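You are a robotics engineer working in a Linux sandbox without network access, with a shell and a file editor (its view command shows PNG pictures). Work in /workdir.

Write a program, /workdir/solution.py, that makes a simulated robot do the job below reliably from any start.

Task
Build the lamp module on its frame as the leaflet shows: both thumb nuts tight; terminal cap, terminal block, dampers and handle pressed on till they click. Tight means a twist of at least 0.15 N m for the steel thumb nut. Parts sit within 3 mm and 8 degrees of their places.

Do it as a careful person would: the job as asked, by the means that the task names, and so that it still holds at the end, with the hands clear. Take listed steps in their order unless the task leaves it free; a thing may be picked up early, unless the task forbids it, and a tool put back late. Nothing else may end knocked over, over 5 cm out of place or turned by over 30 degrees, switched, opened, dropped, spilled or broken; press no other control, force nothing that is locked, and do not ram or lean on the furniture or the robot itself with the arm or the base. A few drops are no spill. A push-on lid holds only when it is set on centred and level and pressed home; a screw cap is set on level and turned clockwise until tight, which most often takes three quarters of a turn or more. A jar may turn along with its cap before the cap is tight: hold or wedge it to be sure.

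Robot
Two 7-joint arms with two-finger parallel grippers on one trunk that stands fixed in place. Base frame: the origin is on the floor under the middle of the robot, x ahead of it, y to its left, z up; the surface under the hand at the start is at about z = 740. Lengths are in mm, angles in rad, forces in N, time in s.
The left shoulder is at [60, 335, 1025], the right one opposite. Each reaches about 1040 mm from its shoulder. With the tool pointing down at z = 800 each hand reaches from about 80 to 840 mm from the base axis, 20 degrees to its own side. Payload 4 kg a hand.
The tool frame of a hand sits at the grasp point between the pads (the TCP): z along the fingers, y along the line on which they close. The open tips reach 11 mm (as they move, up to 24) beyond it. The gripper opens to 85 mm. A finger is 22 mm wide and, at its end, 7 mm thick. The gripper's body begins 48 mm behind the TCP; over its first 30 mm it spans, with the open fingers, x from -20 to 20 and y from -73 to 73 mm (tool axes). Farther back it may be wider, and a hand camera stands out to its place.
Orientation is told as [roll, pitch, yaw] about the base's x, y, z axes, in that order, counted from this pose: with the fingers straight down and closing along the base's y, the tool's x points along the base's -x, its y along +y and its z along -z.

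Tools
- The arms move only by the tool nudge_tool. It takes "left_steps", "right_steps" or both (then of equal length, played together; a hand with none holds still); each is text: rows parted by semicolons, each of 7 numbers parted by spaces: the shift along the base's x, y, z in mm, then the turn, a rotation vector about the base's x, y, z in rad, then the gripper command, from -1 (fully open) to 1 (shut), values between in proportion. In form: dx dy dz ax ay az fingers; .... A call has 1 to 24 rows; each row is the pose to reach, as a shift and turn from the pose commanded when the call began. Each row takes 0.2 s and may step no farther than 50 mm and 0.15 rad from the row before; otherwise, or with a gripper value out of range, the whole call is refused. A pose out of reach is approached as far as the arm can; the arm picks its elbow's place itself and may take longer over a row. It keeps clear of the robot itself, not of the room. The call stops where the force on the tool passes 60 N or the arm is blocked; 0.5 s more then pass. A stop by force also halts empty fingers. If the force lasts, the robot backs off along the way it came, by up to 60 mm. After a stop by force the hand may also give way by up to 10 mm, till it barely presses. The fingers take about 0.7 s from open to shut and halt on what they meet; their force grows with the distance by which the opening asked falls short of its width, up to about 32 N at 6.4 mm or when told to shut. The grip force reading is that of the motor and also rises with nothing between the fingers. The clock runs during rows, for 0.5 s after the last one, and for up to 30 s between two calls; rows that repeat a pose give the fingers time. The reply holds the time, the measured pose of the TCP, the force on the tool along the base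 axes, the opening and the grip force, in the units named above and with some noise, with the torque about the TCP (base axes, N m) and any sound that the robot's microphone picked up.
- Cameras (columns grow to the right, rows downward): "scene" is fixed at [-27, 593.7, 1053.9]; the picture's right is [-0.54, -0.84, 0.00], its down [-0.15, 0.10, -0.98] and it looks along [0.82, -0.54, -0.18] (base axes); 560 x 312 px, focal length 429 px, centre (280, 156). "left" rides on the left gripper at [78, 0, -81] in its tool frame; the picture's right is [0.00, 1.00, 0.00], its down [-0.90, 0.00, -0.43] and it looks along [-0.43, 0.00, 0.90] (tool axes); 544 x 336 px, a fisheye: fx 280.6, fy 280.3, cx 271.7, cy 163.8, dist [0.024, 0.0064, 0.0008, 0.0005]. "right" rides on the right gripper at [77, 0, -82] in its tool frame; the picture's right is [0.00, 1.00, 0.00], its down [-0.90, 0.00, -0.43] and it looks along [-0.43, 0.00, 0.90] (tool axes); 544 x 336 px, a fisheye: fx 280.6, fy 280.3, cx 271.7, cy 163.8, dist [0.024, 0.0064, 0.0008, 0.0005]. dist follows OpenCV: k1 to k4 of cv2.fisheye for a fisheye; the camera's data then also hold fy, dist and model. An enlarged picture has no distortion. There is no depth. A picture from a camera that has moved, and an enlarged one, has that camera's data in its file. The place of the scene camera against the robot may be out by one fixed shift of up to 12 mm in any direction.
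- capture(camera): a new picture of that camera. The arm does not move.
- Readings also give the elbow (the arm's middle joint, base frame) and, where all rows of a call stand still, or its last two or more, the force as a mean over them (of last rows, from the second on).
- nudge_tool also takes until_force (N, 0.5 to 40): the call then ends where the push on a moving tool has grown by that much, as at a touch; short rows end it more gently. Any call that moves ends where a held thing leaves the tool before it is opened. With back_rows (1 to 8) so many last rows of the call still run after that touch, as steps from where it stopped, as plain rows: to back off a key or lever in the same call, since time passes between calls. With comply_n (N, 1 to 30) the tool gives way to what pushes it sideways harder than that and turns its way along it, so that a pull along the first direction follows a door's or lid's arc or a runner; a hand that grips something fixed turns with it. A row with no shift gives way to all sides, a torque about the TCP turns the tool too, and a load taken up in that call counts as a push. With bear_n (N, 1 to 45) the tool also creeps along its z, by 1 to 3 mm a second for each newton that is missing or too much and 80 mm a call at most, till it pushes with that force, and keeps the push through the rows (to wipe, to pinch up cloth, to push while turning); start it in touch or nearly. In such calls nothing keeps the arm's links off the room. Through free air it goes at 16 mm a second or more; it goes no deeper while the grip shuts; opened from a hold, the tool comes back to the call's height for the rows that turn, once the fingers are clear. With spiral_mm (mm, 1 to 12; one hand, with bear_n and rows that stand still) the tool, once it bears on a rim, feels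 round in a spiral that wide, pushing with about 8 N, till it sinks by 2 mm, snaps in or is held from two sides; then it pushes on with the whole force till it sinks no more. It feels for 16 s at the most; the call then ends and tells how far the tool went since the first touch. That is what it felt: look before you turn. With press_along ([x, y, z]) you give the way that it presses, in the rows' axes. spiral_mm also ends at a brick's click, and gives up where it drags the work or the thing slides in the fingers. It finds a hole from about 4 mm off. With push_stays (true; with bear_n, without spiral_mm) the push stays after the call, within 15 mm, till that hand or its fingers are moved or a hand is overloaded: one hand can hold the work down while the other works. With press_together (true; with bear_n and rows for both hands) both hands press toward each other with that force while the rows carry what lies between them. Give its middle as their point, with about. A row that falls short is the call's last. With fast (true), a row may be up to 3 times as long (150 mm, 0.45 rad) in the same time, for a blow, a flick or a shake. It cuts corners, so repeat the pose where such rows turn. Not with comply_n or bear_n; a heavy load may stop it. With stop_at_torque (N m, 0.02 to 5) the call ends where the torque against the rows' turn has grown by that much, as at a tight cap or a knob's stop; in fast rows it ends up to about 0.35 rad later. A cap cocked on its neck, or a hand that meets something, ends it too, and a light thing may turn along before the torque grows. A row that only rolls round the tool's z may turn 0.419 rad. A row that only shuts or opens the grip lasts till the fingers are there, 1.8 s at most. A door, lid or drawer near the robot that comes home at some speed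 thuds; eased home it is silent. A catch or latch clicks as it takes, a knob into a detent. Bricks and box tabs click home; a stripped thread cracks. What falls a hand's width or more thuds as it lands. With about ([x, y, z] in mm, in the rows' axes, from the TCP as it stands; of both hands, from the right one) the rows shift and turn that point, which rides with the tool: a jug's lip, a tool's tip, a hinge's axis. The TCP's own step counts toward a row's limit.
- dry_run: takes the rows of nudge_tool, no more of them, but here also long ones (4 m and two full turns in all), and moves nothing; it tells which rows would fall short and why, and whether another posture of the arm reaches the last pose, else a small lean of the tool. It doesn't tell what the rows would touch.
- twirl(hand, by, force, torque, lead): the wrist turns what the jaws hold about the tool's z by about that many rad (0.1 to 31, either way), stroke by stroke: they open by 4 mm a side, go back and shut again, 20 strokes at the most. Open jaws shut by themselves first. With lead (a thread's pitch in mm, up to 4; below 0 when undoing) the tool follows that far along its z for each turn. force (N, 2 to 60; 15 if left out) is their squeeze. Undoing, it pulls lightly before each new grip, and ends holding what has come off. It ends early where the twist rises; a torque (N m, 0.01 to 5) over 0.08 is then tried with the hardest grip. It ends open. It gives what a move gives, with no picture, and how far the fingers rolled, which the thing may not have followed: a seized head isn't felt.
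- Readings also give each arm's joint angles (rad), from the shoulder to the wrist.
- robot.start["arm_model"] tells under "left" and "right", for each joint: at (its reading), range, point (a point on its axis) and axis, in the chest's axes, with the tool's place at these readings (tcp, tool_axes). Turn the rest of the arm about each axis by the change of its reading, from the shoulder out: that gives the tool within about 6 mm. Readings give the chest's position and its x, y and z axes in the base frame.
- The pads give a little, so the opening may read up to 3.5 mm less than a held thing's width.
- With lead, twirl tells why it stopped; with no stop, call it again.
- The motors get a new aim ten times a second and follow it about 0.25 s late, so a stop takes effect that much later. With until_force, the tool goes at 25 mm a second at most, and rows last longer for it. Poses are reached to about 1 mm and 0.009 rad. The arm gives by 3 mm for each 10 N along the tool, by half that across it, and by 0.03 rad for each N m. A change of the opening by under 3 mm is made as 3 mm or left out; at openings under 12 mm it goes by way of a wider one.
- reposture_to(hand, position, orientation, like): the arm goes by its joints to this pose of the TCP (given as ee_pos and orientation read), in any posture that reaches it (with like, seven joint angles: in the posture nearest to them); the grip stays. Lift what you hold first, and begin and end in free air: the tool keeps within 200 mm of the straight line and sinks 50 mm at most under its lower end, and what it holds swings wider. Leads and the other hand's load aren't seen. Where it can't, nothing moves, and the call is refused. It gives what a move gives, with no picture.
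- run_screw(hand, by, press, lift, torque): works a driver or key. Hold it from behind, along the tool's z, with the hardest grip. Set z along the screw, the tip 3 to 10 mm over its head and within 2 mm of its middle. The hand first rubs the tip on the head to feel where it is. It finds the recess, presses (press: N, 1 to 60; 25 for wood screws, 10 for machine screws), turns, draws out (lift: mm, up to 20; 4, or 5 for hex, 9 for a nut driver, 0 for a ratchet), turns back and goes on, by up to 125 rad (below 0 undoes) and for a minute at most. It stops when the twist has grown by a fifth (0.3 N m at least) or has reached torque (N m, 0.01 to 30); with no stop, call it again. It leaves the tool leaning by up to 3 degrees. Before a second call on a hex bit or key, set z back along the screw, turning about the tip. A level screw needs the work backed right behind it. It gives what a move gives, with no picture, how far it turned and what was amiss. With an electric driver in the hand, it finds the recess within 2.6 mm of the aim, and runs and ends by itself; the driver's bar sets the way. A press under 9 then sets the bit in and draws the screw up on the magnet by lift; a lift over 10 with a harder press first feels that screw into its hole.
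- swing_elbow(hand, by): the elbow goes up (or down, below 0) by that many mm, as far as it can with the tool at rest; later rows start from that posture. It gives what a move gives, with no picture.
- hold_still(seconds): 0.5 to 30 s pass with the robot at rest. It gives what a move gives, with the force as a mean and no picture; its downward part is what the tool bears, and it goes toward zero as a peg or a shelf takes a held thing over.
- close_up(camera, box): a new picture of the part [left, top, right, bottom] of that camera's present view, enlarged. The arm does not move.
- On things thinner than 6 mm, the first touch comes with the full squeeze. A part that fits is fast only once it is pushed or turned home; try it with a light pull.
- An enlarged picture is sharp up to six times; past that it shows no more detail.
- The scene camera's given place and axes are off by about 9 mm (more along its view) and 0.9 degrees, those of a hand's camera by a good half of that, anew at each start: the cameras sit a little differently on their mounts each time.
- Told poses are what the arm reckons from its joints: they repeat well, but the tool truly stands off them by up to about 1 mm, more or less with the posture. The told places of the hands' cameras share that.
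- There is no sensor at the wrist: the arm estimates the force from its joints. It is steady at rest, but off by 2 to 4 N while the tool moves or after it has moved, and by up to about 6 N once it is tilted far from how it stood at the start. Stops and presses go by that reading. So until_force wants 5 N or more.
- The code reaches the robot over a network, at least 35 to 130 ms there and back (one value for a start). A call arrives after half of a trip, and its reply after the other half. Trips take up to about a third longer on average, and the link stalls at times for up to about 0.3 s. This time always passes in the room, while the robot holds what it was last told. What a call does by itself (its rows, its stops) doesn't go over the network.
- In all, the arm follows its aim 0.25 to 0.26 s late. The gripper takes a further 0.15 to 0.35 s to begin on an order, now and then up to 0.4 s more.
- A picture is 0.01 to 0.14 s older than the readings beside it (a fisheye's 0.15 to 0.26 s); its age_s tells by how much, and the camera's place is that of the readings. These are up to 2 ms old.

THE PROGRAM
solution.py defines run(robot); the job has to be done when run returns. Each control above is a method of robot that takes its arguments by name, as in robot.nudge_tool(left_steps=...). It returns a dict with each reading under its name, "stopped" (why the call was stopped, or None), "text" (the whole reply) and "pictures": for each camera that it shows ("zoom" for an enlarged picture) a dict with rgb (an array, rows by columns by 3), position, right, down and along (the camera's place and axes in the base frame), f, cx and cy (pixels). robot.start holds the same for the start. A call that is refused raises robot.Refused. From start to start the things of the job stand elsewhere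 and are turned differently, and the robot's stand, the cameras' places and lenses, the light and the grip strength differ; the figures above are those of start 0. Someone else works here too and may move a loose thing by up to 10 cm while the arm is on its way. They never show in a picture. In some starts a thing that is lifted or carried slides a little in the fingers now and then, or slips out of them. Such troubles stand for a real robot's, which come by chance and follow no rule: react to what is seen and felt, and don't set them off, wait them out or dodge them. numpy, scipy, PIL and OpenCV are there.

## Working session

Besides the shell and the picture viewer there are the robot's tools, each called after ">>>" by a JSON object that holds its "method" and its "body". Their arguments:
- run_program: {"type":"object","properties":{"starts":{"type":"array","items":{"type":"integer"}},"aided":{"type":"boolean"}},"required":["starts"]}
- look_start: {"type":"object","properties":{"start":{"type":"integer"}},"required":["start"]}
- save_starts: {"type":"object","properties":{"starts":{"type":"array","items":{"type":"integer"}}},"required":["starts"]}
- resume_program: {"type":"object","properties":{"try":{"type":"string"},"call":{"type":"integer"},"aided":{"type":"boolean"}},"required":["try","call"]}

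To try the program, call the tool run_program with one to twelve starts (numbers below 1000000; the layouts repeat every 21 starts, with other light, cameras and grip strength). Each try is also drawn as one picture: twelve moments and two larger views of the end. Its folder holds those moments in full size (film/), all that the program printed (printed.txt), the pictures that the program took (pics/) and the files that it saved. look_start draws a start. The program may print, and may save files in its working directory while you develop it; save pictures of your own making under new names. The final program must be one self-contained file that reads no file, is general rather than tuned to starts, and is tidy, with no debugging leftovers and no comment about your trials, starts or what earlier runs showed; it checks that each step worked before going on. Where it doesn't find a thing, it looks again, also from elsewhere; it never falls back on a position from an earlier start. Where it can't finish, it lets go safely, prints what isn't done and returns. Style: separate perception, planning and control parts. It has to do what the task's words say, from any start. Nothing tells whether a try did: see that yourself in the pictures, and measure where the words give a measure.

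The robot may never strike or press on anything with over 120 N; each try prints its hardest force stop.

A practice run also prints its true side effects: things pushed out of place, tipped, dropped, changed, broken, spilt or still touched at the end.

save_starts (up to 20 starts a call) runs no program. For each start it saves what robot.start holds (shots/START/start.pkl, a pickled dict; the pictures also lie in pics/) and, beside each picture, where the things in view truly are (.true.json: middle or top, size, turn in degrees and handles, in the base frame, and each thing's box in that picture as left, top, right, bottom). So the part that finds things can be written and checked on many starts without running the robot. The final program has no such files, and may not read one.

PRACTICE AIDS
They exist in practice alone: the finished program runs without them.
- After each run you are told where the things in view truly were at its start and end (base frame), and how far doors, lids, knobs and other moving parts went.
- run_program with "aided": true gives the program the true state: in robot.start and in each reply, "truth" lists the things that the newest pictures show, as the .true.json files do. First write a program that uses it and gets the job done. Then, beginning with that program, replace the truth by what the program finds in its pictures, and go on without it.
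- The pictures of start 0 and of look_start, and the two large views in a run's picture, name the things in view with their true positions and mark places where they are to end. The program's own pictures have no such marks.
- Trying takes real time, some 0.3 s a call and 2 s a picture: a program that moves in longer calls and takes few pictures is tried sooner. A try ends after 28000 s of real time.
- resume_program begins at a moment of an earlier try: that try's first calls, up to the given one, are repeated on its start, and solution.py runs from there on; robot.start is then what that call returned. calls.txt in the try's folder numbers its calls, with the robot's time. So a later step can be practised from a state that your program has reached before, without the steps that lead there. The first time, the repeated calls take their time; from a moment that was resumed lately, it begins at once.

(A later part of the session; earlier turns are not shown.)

```bash
cd /workdir; cat src/f_plan.py dev/devhooks.py
```

```text
# ======================================================================================================
# Planning: reach, clearance and the choice of a grasp
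# ======================================================================================================

SIDES = {"left": 1, "right": -1}
WRIST_LENGTH = 309.5        # from the wrist joint to the TCP
WRIST_REACH = 722.0         # from the shoulder, with the elbow still a little bent
YAW_RANGE = 2.3             # either way from the middle of the last joint's range


def wrist_offset(side, tools):
    return tools[..., :3, 3] - WRIST_LENGTH * tools[..., :3, 2] - [60, 335 * SIDES[side], 1025]


def middle_yaw(side, tools):
    offset = wrist_offset(side, tools)
    return 2.75 * SIDES[side] + np.arctan2(offset[..., 1], offset[..., 0])


def wrist_roll(side, tools):
    """How far the last joint stands from the middle of its range."""
    return wrap(yaw_of(tools @ DOWN) - middle_yaw(side, tools))


def within_reach(side, tools, reach=WRIST_REACH):
    """Leans tool poses about their TCP until the arm reaches them.  Returns them with the angles that took."""
    tools, total = np.array(tools).reshape(-1, 4, 4), 0.0
    for _ in range(3):
        offset = wrist_offset(side, tools)
        distance = np.linalg.norm(offset, axis=1, keepdims=True)
        axis = np.cross(tools[:, :3, 2], offset / distance)
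        turn = axis / ((axis ** 2).sum(1, keepdims=True) + 1e-3) * np.maximum(distance - reach, 0) / WRIST_LENGTH
        tools[:, :3, :3] = Rotation.from_rotvec(turn).as_matrix() @ tools[:, :3, :3]
        total = total + np.linalg.norm(turn, axis=1)
    return tools, total


def posture_costs(side, tools, most_lean):
    """The nearest poses that the arm reaches, and how awkward each is; infinite where it can't be done."""
    distance = np.linalg.norm(wrist_offset(side, tools), axis=-1).ravel()
    reached, lean = within_reach(side, tools)
    offset, roll = wrist_offset(side, reached), np.abs(wrist_roll(side, reached))
    outward = (reached[:, :2, 2] * offset[:, :2]).sum(1) / np.linalg.norm(offset[:, :2], axis=1)
    cost = (np.clip(distance - 690, 0, 32) / 35) ** 2 + (lean / 0.04) ** 2 + (np.maximum(roll - 1.5, 0) / 1.2) ** 2
    cost[(lean > most_lean) | (roll > YAW_RANGE) | (outward < -0.4) | (reached[:, 2, 2] > -0.55)] = np.inf
    return reached.reshape(tools.shape), cost.reshape(tools.shape[:-2])


def wire_points(points, spacing):
    """Points along all edges of a convex solid."""
    corners = ConvexHull(points).simplices
    pairs = np.unique(np.sort(np.vstack([corners[:, :2], corners[:, 1:], corners[:, ::2]]), axis=1), axis=0)
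    return np.vstack([np.linspace(a, b, int(norm(b - a) / spacing) + 2) for a, b in points[pairs]])


@functools.lru_cache(maxsize=64)
def hand_cloud(*gaps):
    """Points that outline the hand at each of these openings, in tool axes."""
    clouds = [wire_points(solid, spacing) for gap in gaps for s in BOTH
              for solid, spacing in zip(finger_solids(gap, s), (2.5, 2.5, 4, 6))]
    cloud = np.vstack(clouds + [wire_points(solid, 9) for solid in HAND_BODY])
    return cloud[np.unique((cloud / 1.5).round(), axis=0, return_index=True)[1]]


class Relief:
    """The heights of all that stands round a site, grown by several margins."""

    CELL, HALF = 0.5, 160
    MARGINS = ((0.5, 0.5), (1.5, 1.2), (3.0, 1.8), (6.0, 2.4))      # sideways and upward
    COSTS = (0.0, 0.4, 1.5, 4.0, np.inf)                            # by the number of margins broken

    def __init__(self, spot, obstacles):
        self.corner = spot[:2] - self.HALF
        heights = np.full((int(2 * self.HALF / self.CELL),) * 2, TABLE, np.float32)
        for shape, place in obstacles:
            for body, planes in zip(shape.bodies, shape.planes):
                self._raise(heights, apply(place, body), planes @ inverse(place))
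        sizes = [2 * int(side / self.CELL) + 1 for side, _ in self.MARGINS]
        self.levels = np.dstack([cv2.dilate(heights, cv2.getStructuringElement(cv2.MORPH_ELLIPSE, (size, size))) + up
                                 for size, (_, up) in zip(sizes, self.MARGINS)])

    def _cells(self, points):
        return np.clip(((points[:, :2] - self.corner) / self.CELL).round().astype(int), 0, int(2 * self.HALF / self.CELL) - 1)

    def _raise(self, heights, points, planes):
        cells = self._cells(points)
        window = np.s_[cells[:, 0].min():cells[:, 0].max() + 1, cells[:, 1].min():cells[:, 1].max() + 1]
        spots = np.moveaxis(np.mgrid[window], 0, -1) * self.CELL + self.corner
        slant = np.where(np.abs(planes[:, 2]) < 1e-6, 1e-6, planes[:, 2])
        crossing = -(spots @ planes[:, :2].T + planes[:, 3]) / slant
        top, bottom = crossing[..., slant > 0].min(-1), crossing[..., slant < 0].max(-1)
        heights[window] = np.maximum(heights[window], np.where(top > bottom, top, -np.inf))

    def rise_needed(self, points):
        """How far the points have to go up to keep each of the margins."""
        cells = self._cells(points)
        return (self.levels[cells[:, 0], cells[:, 1]] - points[:, 2:]).max(0)

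    def cost(self, tool, cloud):
        return self.COSTS[int((self.rise_needed(apply(tool, cloud)) > 0).sum())]


@dataclasses.dataclass
class Grasp:
    """Where the tool stands on a part.  A width of zero is a touch with the shut finger tips."""
    part_tool: np.ndarray
    width: float
    cost: float

    @property
    def open_gap(self):
        return min(max(self.width + 10, 14), 85)

    @property
    def release_gap(self):
        return max(self.width + 5.4, 13) if self.width else 0


@functools.lru_cache(maxsize=None)
def grasps_of(kind, most_lean=0.65):
    """The grasps that put enough of the pads on the part.  Central, upright ones that the camera sees from above are best."""
    found = []
    for faces in kind.faces:
        along = np.arange(-faces.half_length, faces.half_length + 0.1)
        spots = np.array([(u, 0, z) for u in along for z in np.arange(faces.low + 0.25, faces.high, 0.5)])
        spot_area = 0.5 * max(1, 8 / len(along))
        pad_half = 8.5 if faces.half_length else 6.5
        leans = grid((most_lean, 0.09))[:, 0]
        offsets = grid((faces.half_length + 6, 2 if faces.half_length < 12 else 4))[:, 0]
        if kind is NUT:
            offsets = [0.0]
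        for lean, u, z in itertools.product(leans, offsets, np.arange(faces.high - 3, max(faces.low - 3, faces.high - 19), -1.5)):
            faces_tip = pose((u, 0, z), (0, lean, 0)) @ DOWN
            on_pad = apply(inverse(faces_tip), spots)
            covered = (np.abs(on_pad[:, 0]) < pad_half) & (on_pad[:, 2] < -0.5) & (on_pad[:, 2] > -36)
            area = covered.sum() * spot_area
            if area < 35 or z - 11 * abs(np.sin(lean)) < faces.floor:
                continue
            off_centre = abs(spots[covered, 0].mean()) + 0.6 * abs(on_pad[covered, 0].mean())
            cost = 90 / area + (off_centre / (10 if kind.fastening == "loose" else 5)) ** 2
            cost += 2 * (lean != 0) + (lean / 0.2) ** 2 if kind is NUT else (lean / 0.55) ** 2 + 0.6 * (0.66 - lean) ** 2
            part_tool = upright(*faces.middle, 0, faces.heading - ALONG_Y) @ faces_tip @ pose((0, 0, -tip_depth(faces.width)))
            found.append(Grasp(part_tool, faces.width, cost))
    return found


def touch(spot, lean, cost):
    """Shut finger tips that lean by so much and bear on a spot with their lowest edge."""
    lowest = (np.clip(lean / 0.08, -1, 1) * 6.3 + 4.7 * np.sin(lean), 0, tip_depth(0) - 4.7 * (1 - np.cos(lean)))
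    return Grasp(pose(spot, (0, lean, 0)) @ DOWN @ pose(np.negative(lowest) * (-1, 1, 1)), 0.0, cost)


@dataclasses.dataclass
class Site:
    """Where a grasp has to work: the poses that the part may have there, and what stands round it."""
    places: np.ndarray
    relief: Relief
    is_pick: bool = False
    extra_costs: np.ndarray = 0.0
    sweep: tuple = (0.0,)           # the part is turned through these angles there
    other_hand: cKDTree = None

    def options(self, side, grasps):
        """Tool poses by grasp, place and angle of the sweep; costs by grasp and place."""
        places = self.places[:, None] @ np.array([upright(0, 0, 0, angle) for angle in self.sweep])
        tools = places[None] @ np.array([grasp.part_tool for grasp in grasps])[:, None, None]
        tools, costs = posture_costs(side, tools, 0.14 if self.is_pick else 0.03)
        return tools, costs.max(2) + self.extra_costs

    def crowding(self, tool, cloud):
        cost = self.relief.cost(tool, cloud)
        if self.other_hand is not None and cost < np.inf:
            room = self.other_hand.query(apply(tool, cloud[::5]), distance_upper_bound=50)[0].min()
            cost += (max(50 - room, 0) / 15) ** 2 if room > 20 else np.inf
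        return cost

    def best(self, grasp, tools, costs, bound):
        """The cheapest of one grasp's options once clearance is counted: (cost, number)."""
        cloud = hand_cloud(grasp.width, grasp.open_gap if self.is_pick else grasp.release_gap)
        best = (np.inf, 0)
        for number in np.argsort(costs):
            if costs[number] >= min(bound, best[0]):
                break
            best = min(best, (costs[number] + max(self.crowding(tool, cloud) for tool in tools[number]), number))
        return best


@dataclasses.dataclass
class Plan:
    side: str
    grasp: Grasp
    places: list        # the part's pose at each site
    cost: float

    @property
    def tool(self):
        """The tool's pose at the first site."""
        return within_reach(self.side, self.places[0] @ self.grasp.part_tool)[0][0]


def plan_grasp(grasps, sites, sides=tuple(SIDES)):
    """The best hand and grasp that work at all the sites, or None."""
    plan, bound = None, 40.0
    options = {side: [site.options(side, grasps) for site in sites] for side in sides}
    least = [(grasp.cost + sum(costs[k].min() for _, costs in options[side]), side, k)
             for side in sides for k, grasp in enumerate(grasps)]
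    for cost, side, k in sorted(least):
        if cost >= bound:
            break
        places = []
        for site, (tools, costs) in reversed(list(zip(sites, options[side]))):
            cost -= costs[k].min()
            site_cost, number = site.best(grasps[k], tools[k], costs[k], bound - cost)
            cost += site_cost
            places.insert(0, site.places[number])
            if cost >= bound:
                break
        else:
            plan, bound = Plan(side, grasps[k], places, cost), cost
    return plan


# ======================================================================================================
# Planning: the moves of the job
# ======================================================================================================

HANDY_FRAME = (660, 50, -1.68)      # place and yaw at which both hands reach all of the frame
MOST_SHIFT, MOST_TURN = 40.0, 0.33  # so far the frame may be drawn from where it stood
STROKES = ((0.7, -0.7), (0.7, -0.1), (0.1, -0.7))     # from where to where a nut may be turned with one grip
ALL_ROUND = np.array([upright(0, 0, 0, k * np.pi / 12) for k in range(24)])
HOLDING_SPOTS = [(-68, 0, FLOOR), (-75, 0, FLOOR), (76, -7.15, 15.5), (76, -32.85, 15.5)]


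def relief_round(bench, spot, without=None):
    return Relief(spot, bench.solids(spot, without))


def plan_lookout(side, mount, spot, distance=330):
    """A tool pose from which the camera looks down on a spot of the bench, past the fingers."""
    sight = apply(mount, distance * np.array([0, -np.sin(0.27), np.cos(0.27)]))
    for lean in np.arange(0.2, 0.8, 0.05):
        tool = pose(turn=(0, -lean, 0)) @ upright(0, 0, 0, np.pi) @ DOWN
        tool[:3, 3] = (*spot, TABLE) - apply(tool, sight)
        if norm(wrist_offset(side, tool)) < 690:
            break
    return tool


def footprint(thing, spacing=5):
    corners = cv2.convexHull(thing.points[:, :2].astype(np.float32))[:, 0]
    return np.vstack([np.linspace(a, b, int(norm(b - a) / spacing) + 2) for a, b in zip(corners, np.roll(corners, 1, 0))])


def plan_frame_place(bench):
    """Where to draw the frame so that the hands reach it well, clear of the other things; None if it may stay."""
    start, yaw = bench.frame.place[:2, 3], yaw_of(bench.frame.place)
    outline = apply(inverse(bench.frame.place), np.insert(footprint(bench.frame), 2, TABLE, 1))
    others = cKDTree(np.vstack([footprint(thing) for thing in bench.loose + [bench.holder] if thing]))

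    def cost(change):
        x, y, heading = *(start + change[:2]), yaw + change[2]
        room = min(others.query(apply(upright(*(start + share * change[:2]), 0, yaw + share * change[2]), outline)[:, :2])[0].min()
                   for share in (0.35, 0.7, 1))
        unhandy = (max(x - HANDY_FRAME[0], 0) / 25) ** 2 + ((y - HANDY_FRAME[1]) / 40) ** 2
        unhandy += (wrap(heading - HANDY_FRAME[2], np.pi) / 0.22) ** 2
        return unhandy + (max(30 - room, 0) / 8) ** 2 + 100 * (room < 8) + norm(change[:2]) / 60 + abs(change[2])

    changes = [change for change in grid((MOST_SHIFT, 8), (MOST_SHIFT, 8), (MOST_TURN, 0.11)) if norm(change[:2]) <= MOST_SHIFT]
    best = min(changes, key=cost)
    return upright(*(start + best[:2]), TABLE, yaw + best[2]) if cost(best) < cost(np.zeros(3)) - 1.0 else None


def plan_transfer(bench, thing, goal, sides=tuple(SIDES)):
    """Hand and grasp that take a thing from where it is to the goal.  The plate may be let go a little above it."""
    drops = (0, 2, 4, 6) if thing.kind is PLATE else (0,)
    ways = thing.kind.turns
    source = Site(thing.place @ ways, relief_round(bench, thing.middle, thing), is_pick=True)
    target = Site(np.array([raised(goal @ way, drop) for drop in drops for way in ways]),
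                  relief_round(bench, goal[:3, 3], thing), extra_costs=0.3 * np.repeat(drops, len(ways)))
    return plan_grasp(grasps_of(thing.kind), [source, target], sides)


def plan_press(bench, thing, sides=tuple(SIDES)):
    """Where shut finger tips press on the top of a part that is about to be seated."""
    touches = [touch((x, y, thing.kind.height), lean, (x * x + y * y) / 12 + (lean / 0.4) ** 2)
               for x, y, lean in grid((4, 2), (4, 2), (0.6, 0.15)) if x * x + y * y < 21]
    return plan_grasp(touches, [Site(thing.place @ ALL_ROUND, relief_round(bench, thing.middle, thing))], sides)


def plan_turning(bench, nut):
    """The nearer hand's grasp on a nut and the longest stroke that it can make there, or None."""
    frame = bench.frame.place
    side = "left" if nut.middle[1] > frame[1, 3] else "right"
    places = np.array([upright(*nut.place[:3, 3], yaw_of(frame) + turn) for turn in (0, np.pi)])
    relief = relief_round(bench, nut.middle, nut)
    for strokes in (STROKES[:1], STROKES[1:]):
        plans = [(plan_grasp(grasps_of(NUT), [Site(places, relief, sweep=(*stroke, 0))], [side]), stroke) for stroke in strokes]
        if any(plan for plan, _ in plans):
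            return min(plans, key=lambda pair: pair[0].cost if pair[0] else np.inf)
    return None


def plan_holding(bench, turning, stroke):
    """Where the other hand holds down the frame's far end, clear of the hand that turns."""
    frame, cloud = bench.frame.place, hand_cloud(turning.grasp.release_gap)
    swept = np.vstack([apply(turning.places[0] @ upright(0, 0, 0, angle) @ turning.grasp.part_tool, cloud)
                       for angle in np.linspace(*stroke, 7)])
    spots = [spot for spot in HOLDING_SPOTS if spot[0] * (inverse(frame) @ turning.places[0])[0, 3] < 0]
    site = Site(np.array([frame @ pose(spot) @ way for spot in spots for way in ALL_ROUND]),
                relief_round(bench, apply(frame, spots[0])), other_hand=cKDTree(swept))
    touches = [touch((0, 0, 3), lean, (lean / 0.6) ** 2) for lean in grid((0.8, 0.1))[:, 0]]
    return plan_grasp(touches, [site], [side for side in SIDES if side != turning.side])


# ---- dev only -------------------------------------------------------------------------------------------
import pickle, time, base64, traceback
_N = [0]; _T = [0.0]
def _log(*a):
    with open("log.txt", "a") as f: print(*a, file=f)
def _overlay(name, views, shape, place, others):
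    for k, view in enumerate(views):
        t = Trace(view, shape, inverse(view.camera) @ place, view.screens(others), 0.6, 3)
        im = view.rgb.copy()
        for p, q in zip(t.pixels, t.support(np.zeros(len(t.pixels)))):
            x, y = p.round().astype(int); im[y, x] = (255, 0, 0) if q < .4 else (255, 255, 0)
        cv2.imwrite(f"o{_N[0]:04d}_{name}{k or ''}.jpg", im[:, :, ::-1], [cv2.IMWRITE_JPEG_QUALITY, 90])
def _shape_name(shape):
    return ([k[:-6].lower() for k, v in globals().items() if v is shape and k.endswith("_SHAPE")] + ["other"])[0]
def _f(m):
    return "(%.2f %.2f %.2f | %.3f %.3f %.3f)" % (*m[:3, 3], m[0, 2], m[1, 2], yaw_of(m))
_locate = locate
def locate(views, shape, guess, spread, others=(), search=None, **k):
    place, support = _locate(views, shape, guess, spread, others, search, **k)
    if _LOG_FITS[0]:
        name = _shape_name(shape)
        _log(f"      fit@{_N[0]} {name} {_f(place)} d={(place[:3,3]-guess[:3,3]).round(2)} turn={turn_of(place@inverse(guess)).round(3)} s={support:.2f}")
        _overlay(name, views, shape, place, others)
        pickle.dump(dict(views=[(v.number, v.tool, v.camera, v.gap) for v in views], shape=name, guess=guess, spread=spread, place=place, search=search is not None,
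                         others=[(_shape_name(s), p) for s, p in others if _shape_name(s) != "other"], about=k.get("about")), open("fits.pkl", "ab"))
    return place, support
_LOG_FITS = [True]
_view_init = View.__init__
def _vinit(self, picture, *a):
    _view_init(self, picture, *a); self.number = picture.get("number")
View.__init__ = _vinit
def _brief(v):
    if isinstance(v, Thing): return f"{v.kind.name}{_f(v.place)}"
    if isinstance(v, Kind): return v.name
    if isinstance(v, Arm): return v.side
    if isinstance(v, Plan): return f"plan[{v.side} w{v.grasp.width} tip{apply(v.grasp.part_tool,[0,0,tip_depth(v.grasp.width)]).round(1)} lean{np.arcsin(v.grasp.part_tool[2,0]):.2f} c{v.cost:.1f}]"
    if isinstance(v, np.ndarray) and v.shape == (4, 4): return _f(v)
    if isinstance(v, (tuple, list)) and len(v) < 5: return "(" + " ".join(map(_brief, v)) + ")"
    if isinstance(v, (float, np.floating)): return "%.2f" % v
    return str(v)[:40] if isinstance(v, (str, int, bool, type(None))) else "."
def _trace(owner, name, indent):
    f = getattr(owner, name)
    def g(self, *a, **k):
        if not name.startswith("see_"): _log(" " * indent + f"{name.upper()} #{_N[0]} t={_T[0]:.0f}", *map(_brief, a))
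        try: r = f(self, *a, **k)
        except Trouble as t:
            if not hasattr(t, "seen"): t.seen = 1; _log(f"!! TROUBLE #{_N[0]} in {name}: {t}")
            raise
        if r is not None and not name.startswith("see_"): _log(" " * indent + f"{name} ->", _brief(r))
        if name == "see_mounted": _log("  MOUNTED", a[1].name, _f(inverse(self.bench.frame.place @ a[2]) @ r.place))
        return r
    setattr(owner, name, g)
for _n in [n for n in vars(Job) if not n.startswith("_") and n not in ("take", "build", "turn_nut") and callable(getattr(Job, n))]:
    _trace(Job, _n, 0 if _n in ("mount", "survey") else 2)
_trace(Arm, "calibrate", 2)
_line_up = Arm.line_up
def _lu(self, goal, *a):
    e0 = (self.tool - goal)[:3, 3]; n = _N[0]; _line_up(self, goal, *a)
    _log(f"    line_up {e0.round(2)} -> {(self.tool - goal)[:3, 3].round(2)} {turn_of(goal @ inverse(self.tool)).round(3)} in {_N[0] - n}")
Arm.line_up = _lu
_recognise = Bench.recognise
def _rec(self, views, *a):
    _LOG_FITS[0] = False
    pickle.dump(dict(views=[(v.number, v.tool, v.camera, v.gap) for v in views], built=[(k.name, s) for k, s in self.built]), open(f"survey{_N[0]:04d}.pkl", "wb"))
    r = _recognise(self, views, *a); _LOG_FITS[0] = True
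    _log("    seen", "; ".join(f"{t.kind.name.split()[-1]} {t.place[0,3]:.0f},{t.place[1,3]:.0f}" + (f" tilt {tilt_of(t.place):.1f}" if tilt_of(t.place) > .1 else "") for t in [self.frame, self.holder] + self.loose if t), "missing", r)
    return r
Bench.recognise = _rec
class _Logged:
    def __init__(self, robot):
        self._r, self.start, self.Refused, self.t0 = robot, robot.start, robot.Refused, time.time()
    def __getattr__(self, name):
        def call(**k):
            reply = getattr(self._r, name)(**k)
            _N[0] += 1; _T[0] = reply.get("t", _T[0])
            for p in reply.get("pictures", {}).values():
                p["number"] = _N[0]
                if name in ("close_up", "capture"):
                    pickle.dump(dict(p, rgb=cv2.imencode(".png", p["rgb"])[1]), open(f"p{_N[0]:04d}.pkl", "wb"))
            if "truth" in reply: pickle.dump((_N[0], reply["truth"]), open("truths.pkl", "ab"))
            if name not in ("close_up", "capture"):
                if name != "hold_still": self.side = "left" if "left_steps" in k or k.get("hand") == "left" else "right"
                side = getattr(self, "side", "left")
                opts = {a: b for a, b in k.items() if not a.endswith("_steps")}
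                extra = [l[:130] for l in reply["text"].split("\n") if not l.startswith(("left_", "right_", "t:", "chest", "truth", "left joints", "right joints"))]
                line = f"#{_N[0]} t={reply['t']} {side[0]} {name[:5]} {opts} pos={reply[side+'_ee_pos']} yaw={reply[side+'_orientation'][2]} F={reply[side+'_ft_force']} T={reply[side+'_ft_torque']} gap={reply[side+'_finger_gap']} {extra}"
                with open("all.txt", "a") as f: print(line, file=f)
                if name != "hold_still" and (extra or reply["stopped"]): _log("      " + line)
            return reply
        return call
_run = run
def run(robot):
    try: _run(_Logged(robot))
    except Exception: _log(traceback.format_exc()); raise
```

```bash
cd /workdir; ls runs | tail -20; d=$(ls -d runs/015*start0* | head -1); echo $d; ls $d | grep -v "^[op][0-9]" ; f=$(find $d -name all.txt); grep -n "" $f | sed -n '1,2p'; awk -F'[# ]' '$2>=285 && $2<=400' $f | cut -c1-330 | grep -v hold_ | head -90
```

```text
008_start18
009_start18
010_start18
011_start18
012_start18
013_start18
014_start0
014_start1
014_start14
014_start15
014_start2
014_start3
014_start4
014_start5
014_start6
014_start7
015_start0
015_start15
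015_start18
015_start3
runs/015_start0
all.txt
calls.txt
film
film.png
fits.pkl
log.txt
pics
printed.txt
solution.py
survey0044.pkl
survey0423.pkl
survey0473.pkl
survey0522.pkl
survey0572.pkl
survey0603.pkl
survey0653.pkl
truths.pkl
1:#1 t=5.4 l nudge {} pos=[467.1, 408.7, 940.5] yaw=2.543 F=[-1.1, -3.1, 2.5] T=[0.32, -0.16, 0.02] gap=85.2 []
2:#2 t=6.6 l nudge {} pos=[469.8, 430.1, 929.5] yaw=2.751 F=[0.1, -1.7, 1.6] T=[0.38, 0.18, 0.07] gap=85.2 []
#286 t=436.6 l nudge {} pos=[684.1, 101.4, 815.9] yaw=2.089 F=[0.9, 0.2, 2.8] T=[0.09, 0.07, 0.08] gap=22.8 []
#287 t=439.2 l nudge {} pos=[683.6, 101.5, 815.7] yaw=0.684 F=[-1.1, 1.3, 2.4] T=[-0.07, 0.35, -0.05] gap=22.8 []
#288 t=440.4 l nudge {} pos=[684.4, 100.9, 815.9] yaw=0.684 F=[0.5, -0.3, 1.0] T=[-0.04, 0.28, -0.25] gap=28.0 []
#289 t=444.2 l nudge {} pos=[683.6, 102.7, 816.2] yaw=2.089 F=[0.8, -0.2, 2.4] T=[0.19, 0.11, -0.18] gap=22.8 []
#290 t=447.0 l nudge {} pos=[684.6, 102.6, 816.0] yaw=0.695 F=[1.2, 1.4, 1.4] T=[0.06, -0.16, 0.13] gap=22.8 []
#291 t=448.2 l nudge {} pos=[683.2, 100.8, 816.5] yaw=0.693 F=[-0.6, 0.2, 2.5] T=[0.19, 0.06, 0.01] gap=27.6 []
#292 t=451.9 l nudge {} pos=[684.1, 102.2, 816.2] yaw=2.09 F=[0.0, 0.0, 2.0] T=[0.09, 0.16, -0.06] gap=22.0 []
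#293 t=454.5 l nudge {} pos=[684.2, 102.0, 816.0] yaw=0.684 F=[-2.6, 1.8, 2.2] T=[-0.13, -0.15, 0.06] gap=21.2 []
#294 t=455.7 l nudge {} pos=[683.7, 101.7, 815.5] yaw=0.686 F=[-1.0, 0.1, 1.8] T=[0.1, -0.16, -0.02] gap=28.4 []
#295 t=459.6 l nudge {} pos=[684.6, 101.5, 816.1] yaw=2.091 F=[0.8, -0.5, 2.8] T=[0.02, 0.01, 0.04] gap=22.4 []
#296 t=462.2 l nudge {} pos=[682.8, 101.7, 815.8] yaw=0.684 F=[0.3, -0.9, 0.9] T=[0.15, 0.09, 0.08] gap=22.0 []
#297 t=463.4 l nudge {} pos=[683.8, 101.1, 816.1] yaw=0.686 F=[-0.3, -0.1, 0.4] T=[0.01, 0.03, -0.02] gap=28.0 []
#298 t=467.2 l nudge {} pos=[683.8, 102.5, 816.2] yaw=2.091 F=[0.4, -0.4, 0.9] T=[-0.12, -0.3, -0.21] gap=22.8 []
#299 t=469.9 l nudge {} pos=[683.7, 102.3, 816.0] yaw=0.688 F=[-0.2, 0.1, 1.2] T=[0.34, 0.13, 0.05] gap=22.8 []
#300 t=471.1 l nudge {} pos=[683.0, 101.0, 816.6] yaw=0.684 F=[-1.3, -1.3, 2.0] T=[0.06, -0.07, -0.05] gap=27.6 []
#301 t=474.9 l nudge {} pos=[684.3, 101.4, 816.1] yaw=2.091 F=[0.3, -0.2, 2.0] T=[0.05, -0.06, 0.06] gap=22.8 []
#302 t=477.6 l nudge {} pos=[682.4, 102.1, 815.8] yaw=0.681 F=[-2.7, -1.5, 0.7] T=[-0.04, 0.11, -0.13] gap=22.8 []
#303 t=478.8 l nudge {} pos=[684.1, 102.2, 815.8] yaw=0.69 F=[-0.2, -0.2, 1.4] T=[-0.11, 0.16, -0.08] gap=28.0 []
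#304 t=482.6 l nudge {} pos=[684.0, 101.7, 816.0] yaw=2.084 F=[0.4, -0.5, 1.9] T=[0.15, -0.24, -0.06] gap=22.4 []
#305 t=485.3 l nudge {} pos=[683.4, 102.3, 816.1] yaw=0.693 F=[-1.3, 2.7, 2.0] T=[0.06, -0.15, 0.02] gap=21.2 []
#306 t=486.5 l nudge {} pos=[683.5, 100.6, 816.0] yaw=0.693 F=[-0.3, -1.0, 1.7] T=[0.06, 0.13, 0.01] gap=28.4 []
#307 t=490.1 l nudge {} pos=[683.3, 102.6, 816.5] yaw=2.087 F=[0.9, 0.7, 0.4] T=[0.02, 0.05, -0.01] gap=22.4 []
#308 t=492.8 l nudge {} pos=[683.5, 102.3, 816.3] yaw=0.693 F=[-1.5, 2.2, 1.7] T=[-0.02, -0.19, 0.14] gap=22.0 []
#309 t=494.0 l nudge {} pos=[683.6, 100.9, 815.6] yaw=0.691 F=[-0.9, -0.5, 1.7] T=[0.0, 0.08, 0.08] gap=28.0 []
#313 t=499.2 l nudge {} pos=[683.5, 102.6, 815.0] yaw=2.085 F=[0.8, -0.6, 0.8] T=[0.12, 0.08, -0.01] gap=22.8 []
#314 t=501.8 l nudge {} pos=[683.1, 102.5, 814.8] yaw=0.695 F=[-0.3, -0.7, 2.1] T=[0.2, -0.13, -0.15] gap=22.8 []
#315 t=503.0 l nudge {} pos=[683.0, 101.4, 814.7] yaw=0.688 F=[-1.1, -1.6, 1.3] T=[0.28, -0.02, -0.06] gap=27.6 []
#316 t=506.9 l nudge {} pos=[683.6, 102.2, 815.0] yaw=2.094 F=[0.9, -1.2, 1.1] T=[0.14, -0.02, 0.0] gap=22.8 []
#317 t=509.5 l nudge {} pos=[682.8, 102.1, 814.9] yaw=0.686 F=[0.3, -0.7, 3.4] T=[0.08, 0.09, -0.06] gap=22.8 []
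#318 t=510.7 l nudge {} pos=[683.2, 102.5, 814.5] yaw=0.688 F=[-0.3, -0.4, 2.3] T=[0.17, 0.18, 0.08] gap=27.6 []
#319 t=514.6 l nudge {} pos=[683.7, 102.3, 814.7] yaw=2.084 F=[0.3, 0.1, 0.9] T=[0.04, -0.22, -0.02] gap=22.0 []
#320 t=517.2 l nudge {} pos=[683.1, 102.4, 814.3] yaw=0.691 F=[2.1, -1.5, 2.1] T=[0.5, 0.14, 0.1] gap=21.2 []
#321 t=518.4 l nudge {} pos=[683.0, 101.5, 814.3] yaw=0.691 F=[0.5, -1.3, 1.3] T=[0.22, 0.25, -0.04] gap=28.4 []
#322 t=522.1 l nudge {} pos=[683.5, 102.3, 815.4] yaw=2.093 F=[-0.1, -0.1, 1.6] T=[0.01, -0.07, 0.11] gap=22.4 []
#323 t=524.7 l nudge {} pos=[683.0, 102.4, 815.2] yaw=0.684 F=[0.0, -1.8, 4.5] T=[0.26, 0.02, 0.06] gap=22.0 []
#324 t=526.4 l nudge {} pos=[682.8, 102.3, 814.3] yaw=0.684 F=[-0.4, -0.6, 2.2] T=[0.1, 0.18, -0.09] gap=28.0 []
#325 t=530.3 l nudge {} pos=[683.8, 101.8, 814.4] yaw=2.091 F=[1.2, -0.4, 0.6] T=[0.0, 0.25, 0.07] gap=22.8 []
#326 t=532.9 l nudge {} pos=[682.3, 102.0, 814.0] yaw=0.684 F=[-3.4, -2.6, 1.6] T=[0.16, 0.0, 0.04] gap=22.8 []
#327 t=534.1 l nudge {} pos=[682.8, 102.1, 814.4] yaw=0.684 F=[-0.7, -0.6, 1.4] T=[0.06, 0.01, -0.05] gap=27.6 []
#328 t=538.0 l nudge {} pos=[683.9, 102.1, 815.7] yaw=2.093 F=[-0.7, -0.2, 2.3] T=[0.04, 0.23, -0.03] gap=22.8 []
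#329 t=540.6 l nudge {} pos=[682.5, 102.3, 815.4] yaw=0.686 F=[0.5, -1.5, 3.6] T=[0.03, 0.18, 0.15] gap=22.8 []
#330 t=541.8 l nudge {} pos=[682.6, 101.9, 814.1] yaw=0.686 F=[-0.8, 0.3, 1.8] T=[-0.15, 0.03, 0.04] gap=28.0 []
#331 t=545.7 l nudge {} pos=[683.6, 102.8, 815.3] yaw=2.094 F=[0.6, -0.1, 1.4] T=[-0.04, 0.13, -0.03] gap=22.4 []
#332 t=548.3 l nudge {} pos=[682.4, 102.0, 815.1] yaw=0.682 F=[-1.7, 1.4, 4.8] T=[0.16, 0.46, -0.12] gap=21.2 []
#333 t=550.0 l nudge {} pos=[682.1, 102.0, 815.4] yaw=0.679 F=[0.2, 0.0, 1.6] T=[0.07, 0.37, -0.11] gap=28.4 []
#334 t=553.8 l nudge {} pos=[684.1, 102.1, 813.4] yaw=2.093 F=[-2.3, -0.1, 1.8] T=[0.31, 0.16, -0.04] gap=22.0 []
#335 t=556.4 l nudge {} pos=[683.6, 102.1, 813.4] yaw=0.686 F=[-2.5, 0.1, 0.0] T=[0.25, 0.19, -0.04] gap=21.6 []
#336 t=557.9 l nudge {} pos=[683.9, 101.8, 815.2] yaw=0.688 F=[-1.2, -1.4, 2.9] T=[0.33, -0.08, 0.06] gap=28.4 []
#340 t=563.3 l nudge {} pos=[684.4, 102.7, 813.4] yaw=2.093 F=[0.8, -1.0, 1.8] T=[0.13, 0.05, -0.01] gap=22.4 []
#341 t=565.9 l nudge {} pos=[684.1, 102.5, 813.2] yaw=0.686 F=[2.4, 0.5, 1.9] T=[0.16, 0.19, 0.12] gap=22.4 []
#342 t=567.1 l nudge {} pos=[684.1, 102.0, 812.8] yaw=0.686 F=[-0.4, 0.4, 1.5] T=[-0.14, 0.19, 0.02] gap=28.4 []
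#343 t=571.0 l nudge {} pos=[684.5, 102.5, 813.7] yaw=2.091 F=[1.5, -1.5, 2.3] T=[0.14, 0.07, -0.24] gap=22.8 []
#344 t=573.6 l nudge {} pos=[684.0, 102.6, 813.1] yaw=0.684 F=[1.1, -0.8, 4.6] T=[0.05, 0.11, 0.01] gap=22.8 []
#345 t=574.9 l nudge {} pos=[683.6, 102.6, 812.3] yaw=0.684 F=[0.1, -2.0, 3.1] T=[0.23, 0.21, 0.07] gap=28.0 []
#346 t=578.7 l nudge {} pos=[684.8, 101.8, 813.8] yaw=2.095 F=[0.7, -0.7, 2.4] T=[0.06, -0.11, 0.07] gap=22.8 []
#347 t=581.3 l nudge {} pos=[683.3, 102.4, 813.3] yaw=0.683 F=[-1.1, -3.3, 1.8] T=[0.12, -0.02, -0.04] gap=22.8 []
#348 t=582.9 l nudge {} pos=[683.7, 102.8, 813.5] yaw=0.682 F=[-0.3, 0.3, 2.4] T=[-0.07, 0.12, 0.06] gap=27.6 []
#352 t=588.3 l nudge {} pos=[684.0, 103.0, 813.0] yaw=2.093 F=[1.4, 0.4, 1.7] T=[0.05, 0.16, -0.09] gap=22.0 []
#353 t=595.3 l nudge {'stop_at_torque': 0.3} pos=[683.7, 102.8, 812.7] yaw=0.686 F=[1.3, 0.9, 3.2] T=[0.09, 0.15, -0.1] gap=21.2 []
#355 t=598.2 l nudge {} pos=[682.6, 102.1, 812.3] yaw=0.686 F=[-0.4, 0.0, 2.5] T=[0.22, 0.14, -0.11] gap=28.4 []
#359 t=603.6 l nudge {} pos=[684.2, 102.3, 811.9] yaw=2.091 F=[0.2, -0.7, 1.5] T=[0.09, -0.08, 0.09] gap=22.4 []
#360 t=609.0 l nudge {'stop_at_torque': 0.3} pos=[682.9, 102.6, 811.8] yaw=0.682 F=[1.0, -1.7, 1.5] T=[0.28, 0.04, 0.02] gap=22.4 []
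#362 t=612.5 l nudge {} pos=[683.0, 102.2, 812.0] yaw=0.684 F=[-0.6, -1.0, 2.5] T=[0.13, 0.01, -0.05] gap=28.0 []
#366 t=617.9 l nudge {} pos=[683.7, 103.2, 813.1] yaw=2.089 F=[0.1, 0.3, 1.8] T=[-0.14, 0.04, 0.07] gap=22.8 []
#367 t=622.6 l nudge {'stop_at_torque': 0.3} pos=[682.9, 102.6, 812.7] yaw=1.066 F=[0.7, 0.3, 1.0] T=[-0.25, 0.09, -0.01] gap=21.2 ['stopped in row 16 (left hand): the torque grew by the amount asked; the commanded pose is now the measured one']
#369 t=624.9 l nudge {} pos=[682.7, 102.6, 813.1] yaw=1.068 F=[-0.3, 0.3, 1.7] T=[-0.15, 0.23, 0.19] gap=28.4 []
#373 t=629.9 l nudge {} pos=[684.0, 102.7, 811.5] yaw=2.091 F=[-0.5, -0.4, 1.7] T=[-0.04, -0.19, -0.04] gap=22.4 []
#374 t=632.0 l nudge {'stop_at_torque': 0.3} pos=[683.5, 103.2, 811.6] yaw=1.824 F=[0.4, -1.4, 2.7] T=[0.0, 0.09, -0.22] gap=21.2 ['stopped in row 6 (left hand): the torque grew by the amount asked; the commanded pose is now the measured one']
#376 t=634.8 l nudge {} pos=[683.1, 103.1, 811.8] yaw=1.826 F=[-0.8, -0.8, 2.8] T=[0.0, 0.06, -0.17] gap=28.4 []
#380 t=638.6 l nudge {} pos=[683.8, 102.5, 812.5] yaw=2.091 F=[-1.2, -0.4, 2.8] T=[-0.04, 0.03, -0.21] gap=22.8 []
#381 t=640.7 l nudge {'stop_at_torque': 0.3} pos=[683.5, 103.6, 812.2] yaw=1.831 F=[-0.9, -1.5, 1.5] T=[0.15, -0.16, -0.04] gap=21.2 ['stopped in row 6 (left hand): the torque grew by the amount asked; the commanded pose is now the measured one']
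#383 t=643.1 l nudge {} pos=[683.2, 103.6, 812.6] yaw=1.831 F=[-0.8, -0.7, 2.0] T=[0.24, -0.06, 0.02] gap=28.4 []
#384 t=645.0 l nudge {} pos=[684.2, 103.3, 812.0] yaw=1.393 F=[-0.7, -0.5, 2.1] T=[-0.08, 0.25, -0.07] gap=28.4 []
#385 t=645.8 l nudge {} pos=[684.4, 103.1, 811.6] yaw=1.393 F=[-1.1, -0.7, 1.8] T=[0.14, -0.01, 0.0] gap=28.4 []
#386 t=647.3 l nudge {} pos=[684.5, 102.8, 826.0] yaw=1.393 F=[-0.7, -1.1, -0.4] T=[0.25, -0.07, -0.18] gap=28.4 []
#387 t=648.3 l nudge {} pos=[683.8, 103.1, 856.5] yaw=1.393 F=[-0.6, -0.5, 1.8] T=[0.05, 0.0, 0.04] gap=28.4 []
#388 t=652.1 l nudge {} pos=[470.1, 429.7, 929.8] yaw=2.752 F=[0.3, -0.7, 1.6] T=[0.19, 0.12, -0.04] gap=28.4 []
#389 t=653.3 r nudge {} pos=[630.5, -17.1, 809.0] yaw=1.653 F=[0.4, 1.1, -1.3] T=[0.07, -0.04, -0.04] gap=0.0 []
#390 t=654.5 l nudge {} pos=[470.5, 429.2, 929.5] yaw=2.751 F=[-0.2, -1.2, 1.7] T=[0.17, 0.02, -0.09] gap=36.4 []
#391 t=655.8 r nudge {} pos=[630.6, -16.9, 808.4] yaw=1.653 F=[0.2, 1.0, -1.3] T=[0.09, -0.04, -0.06] gap=8.0 []
#392 t=657.0 r nudge {} pos=[630.8, -16.9, 875.3] yaw=1.653 F=[0.5, 1.5, -2.7] T=[0.17, 0.17, -0.07] gap=8.0 []
#393 t=658.6 r nudge {} pos=[631.3, -16.9, 874.9] yaw=1.653 F=[0.7, 1.4, -1.6] T=[0.09, 0.2, 0.03] gap=64.8 []
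#394 t=664.1 r nudge {} pos=[502.2, -209.2, 979.1] yaw=3.14 F=[-1.9, 3.2, -2.2] T=[-0.28, -0.24, -0.11] gap=64.8 []
#395 t=664.9 r nudge {} pos=[502.5, -209.1, 977.9] yaw=3.14 F=[-2.1, 2.3, -1.8] T=[-0.18, -0.27, 0.02] gap=64.8 []
#398 t=667.6 r nudge {} pos=[623.0, -208.7, 978.5] yaw=-3.14 F=[-1.6, 1.3, -0.4] T=[-0.15, -0.34, 0.05] gap=64.8 []
```

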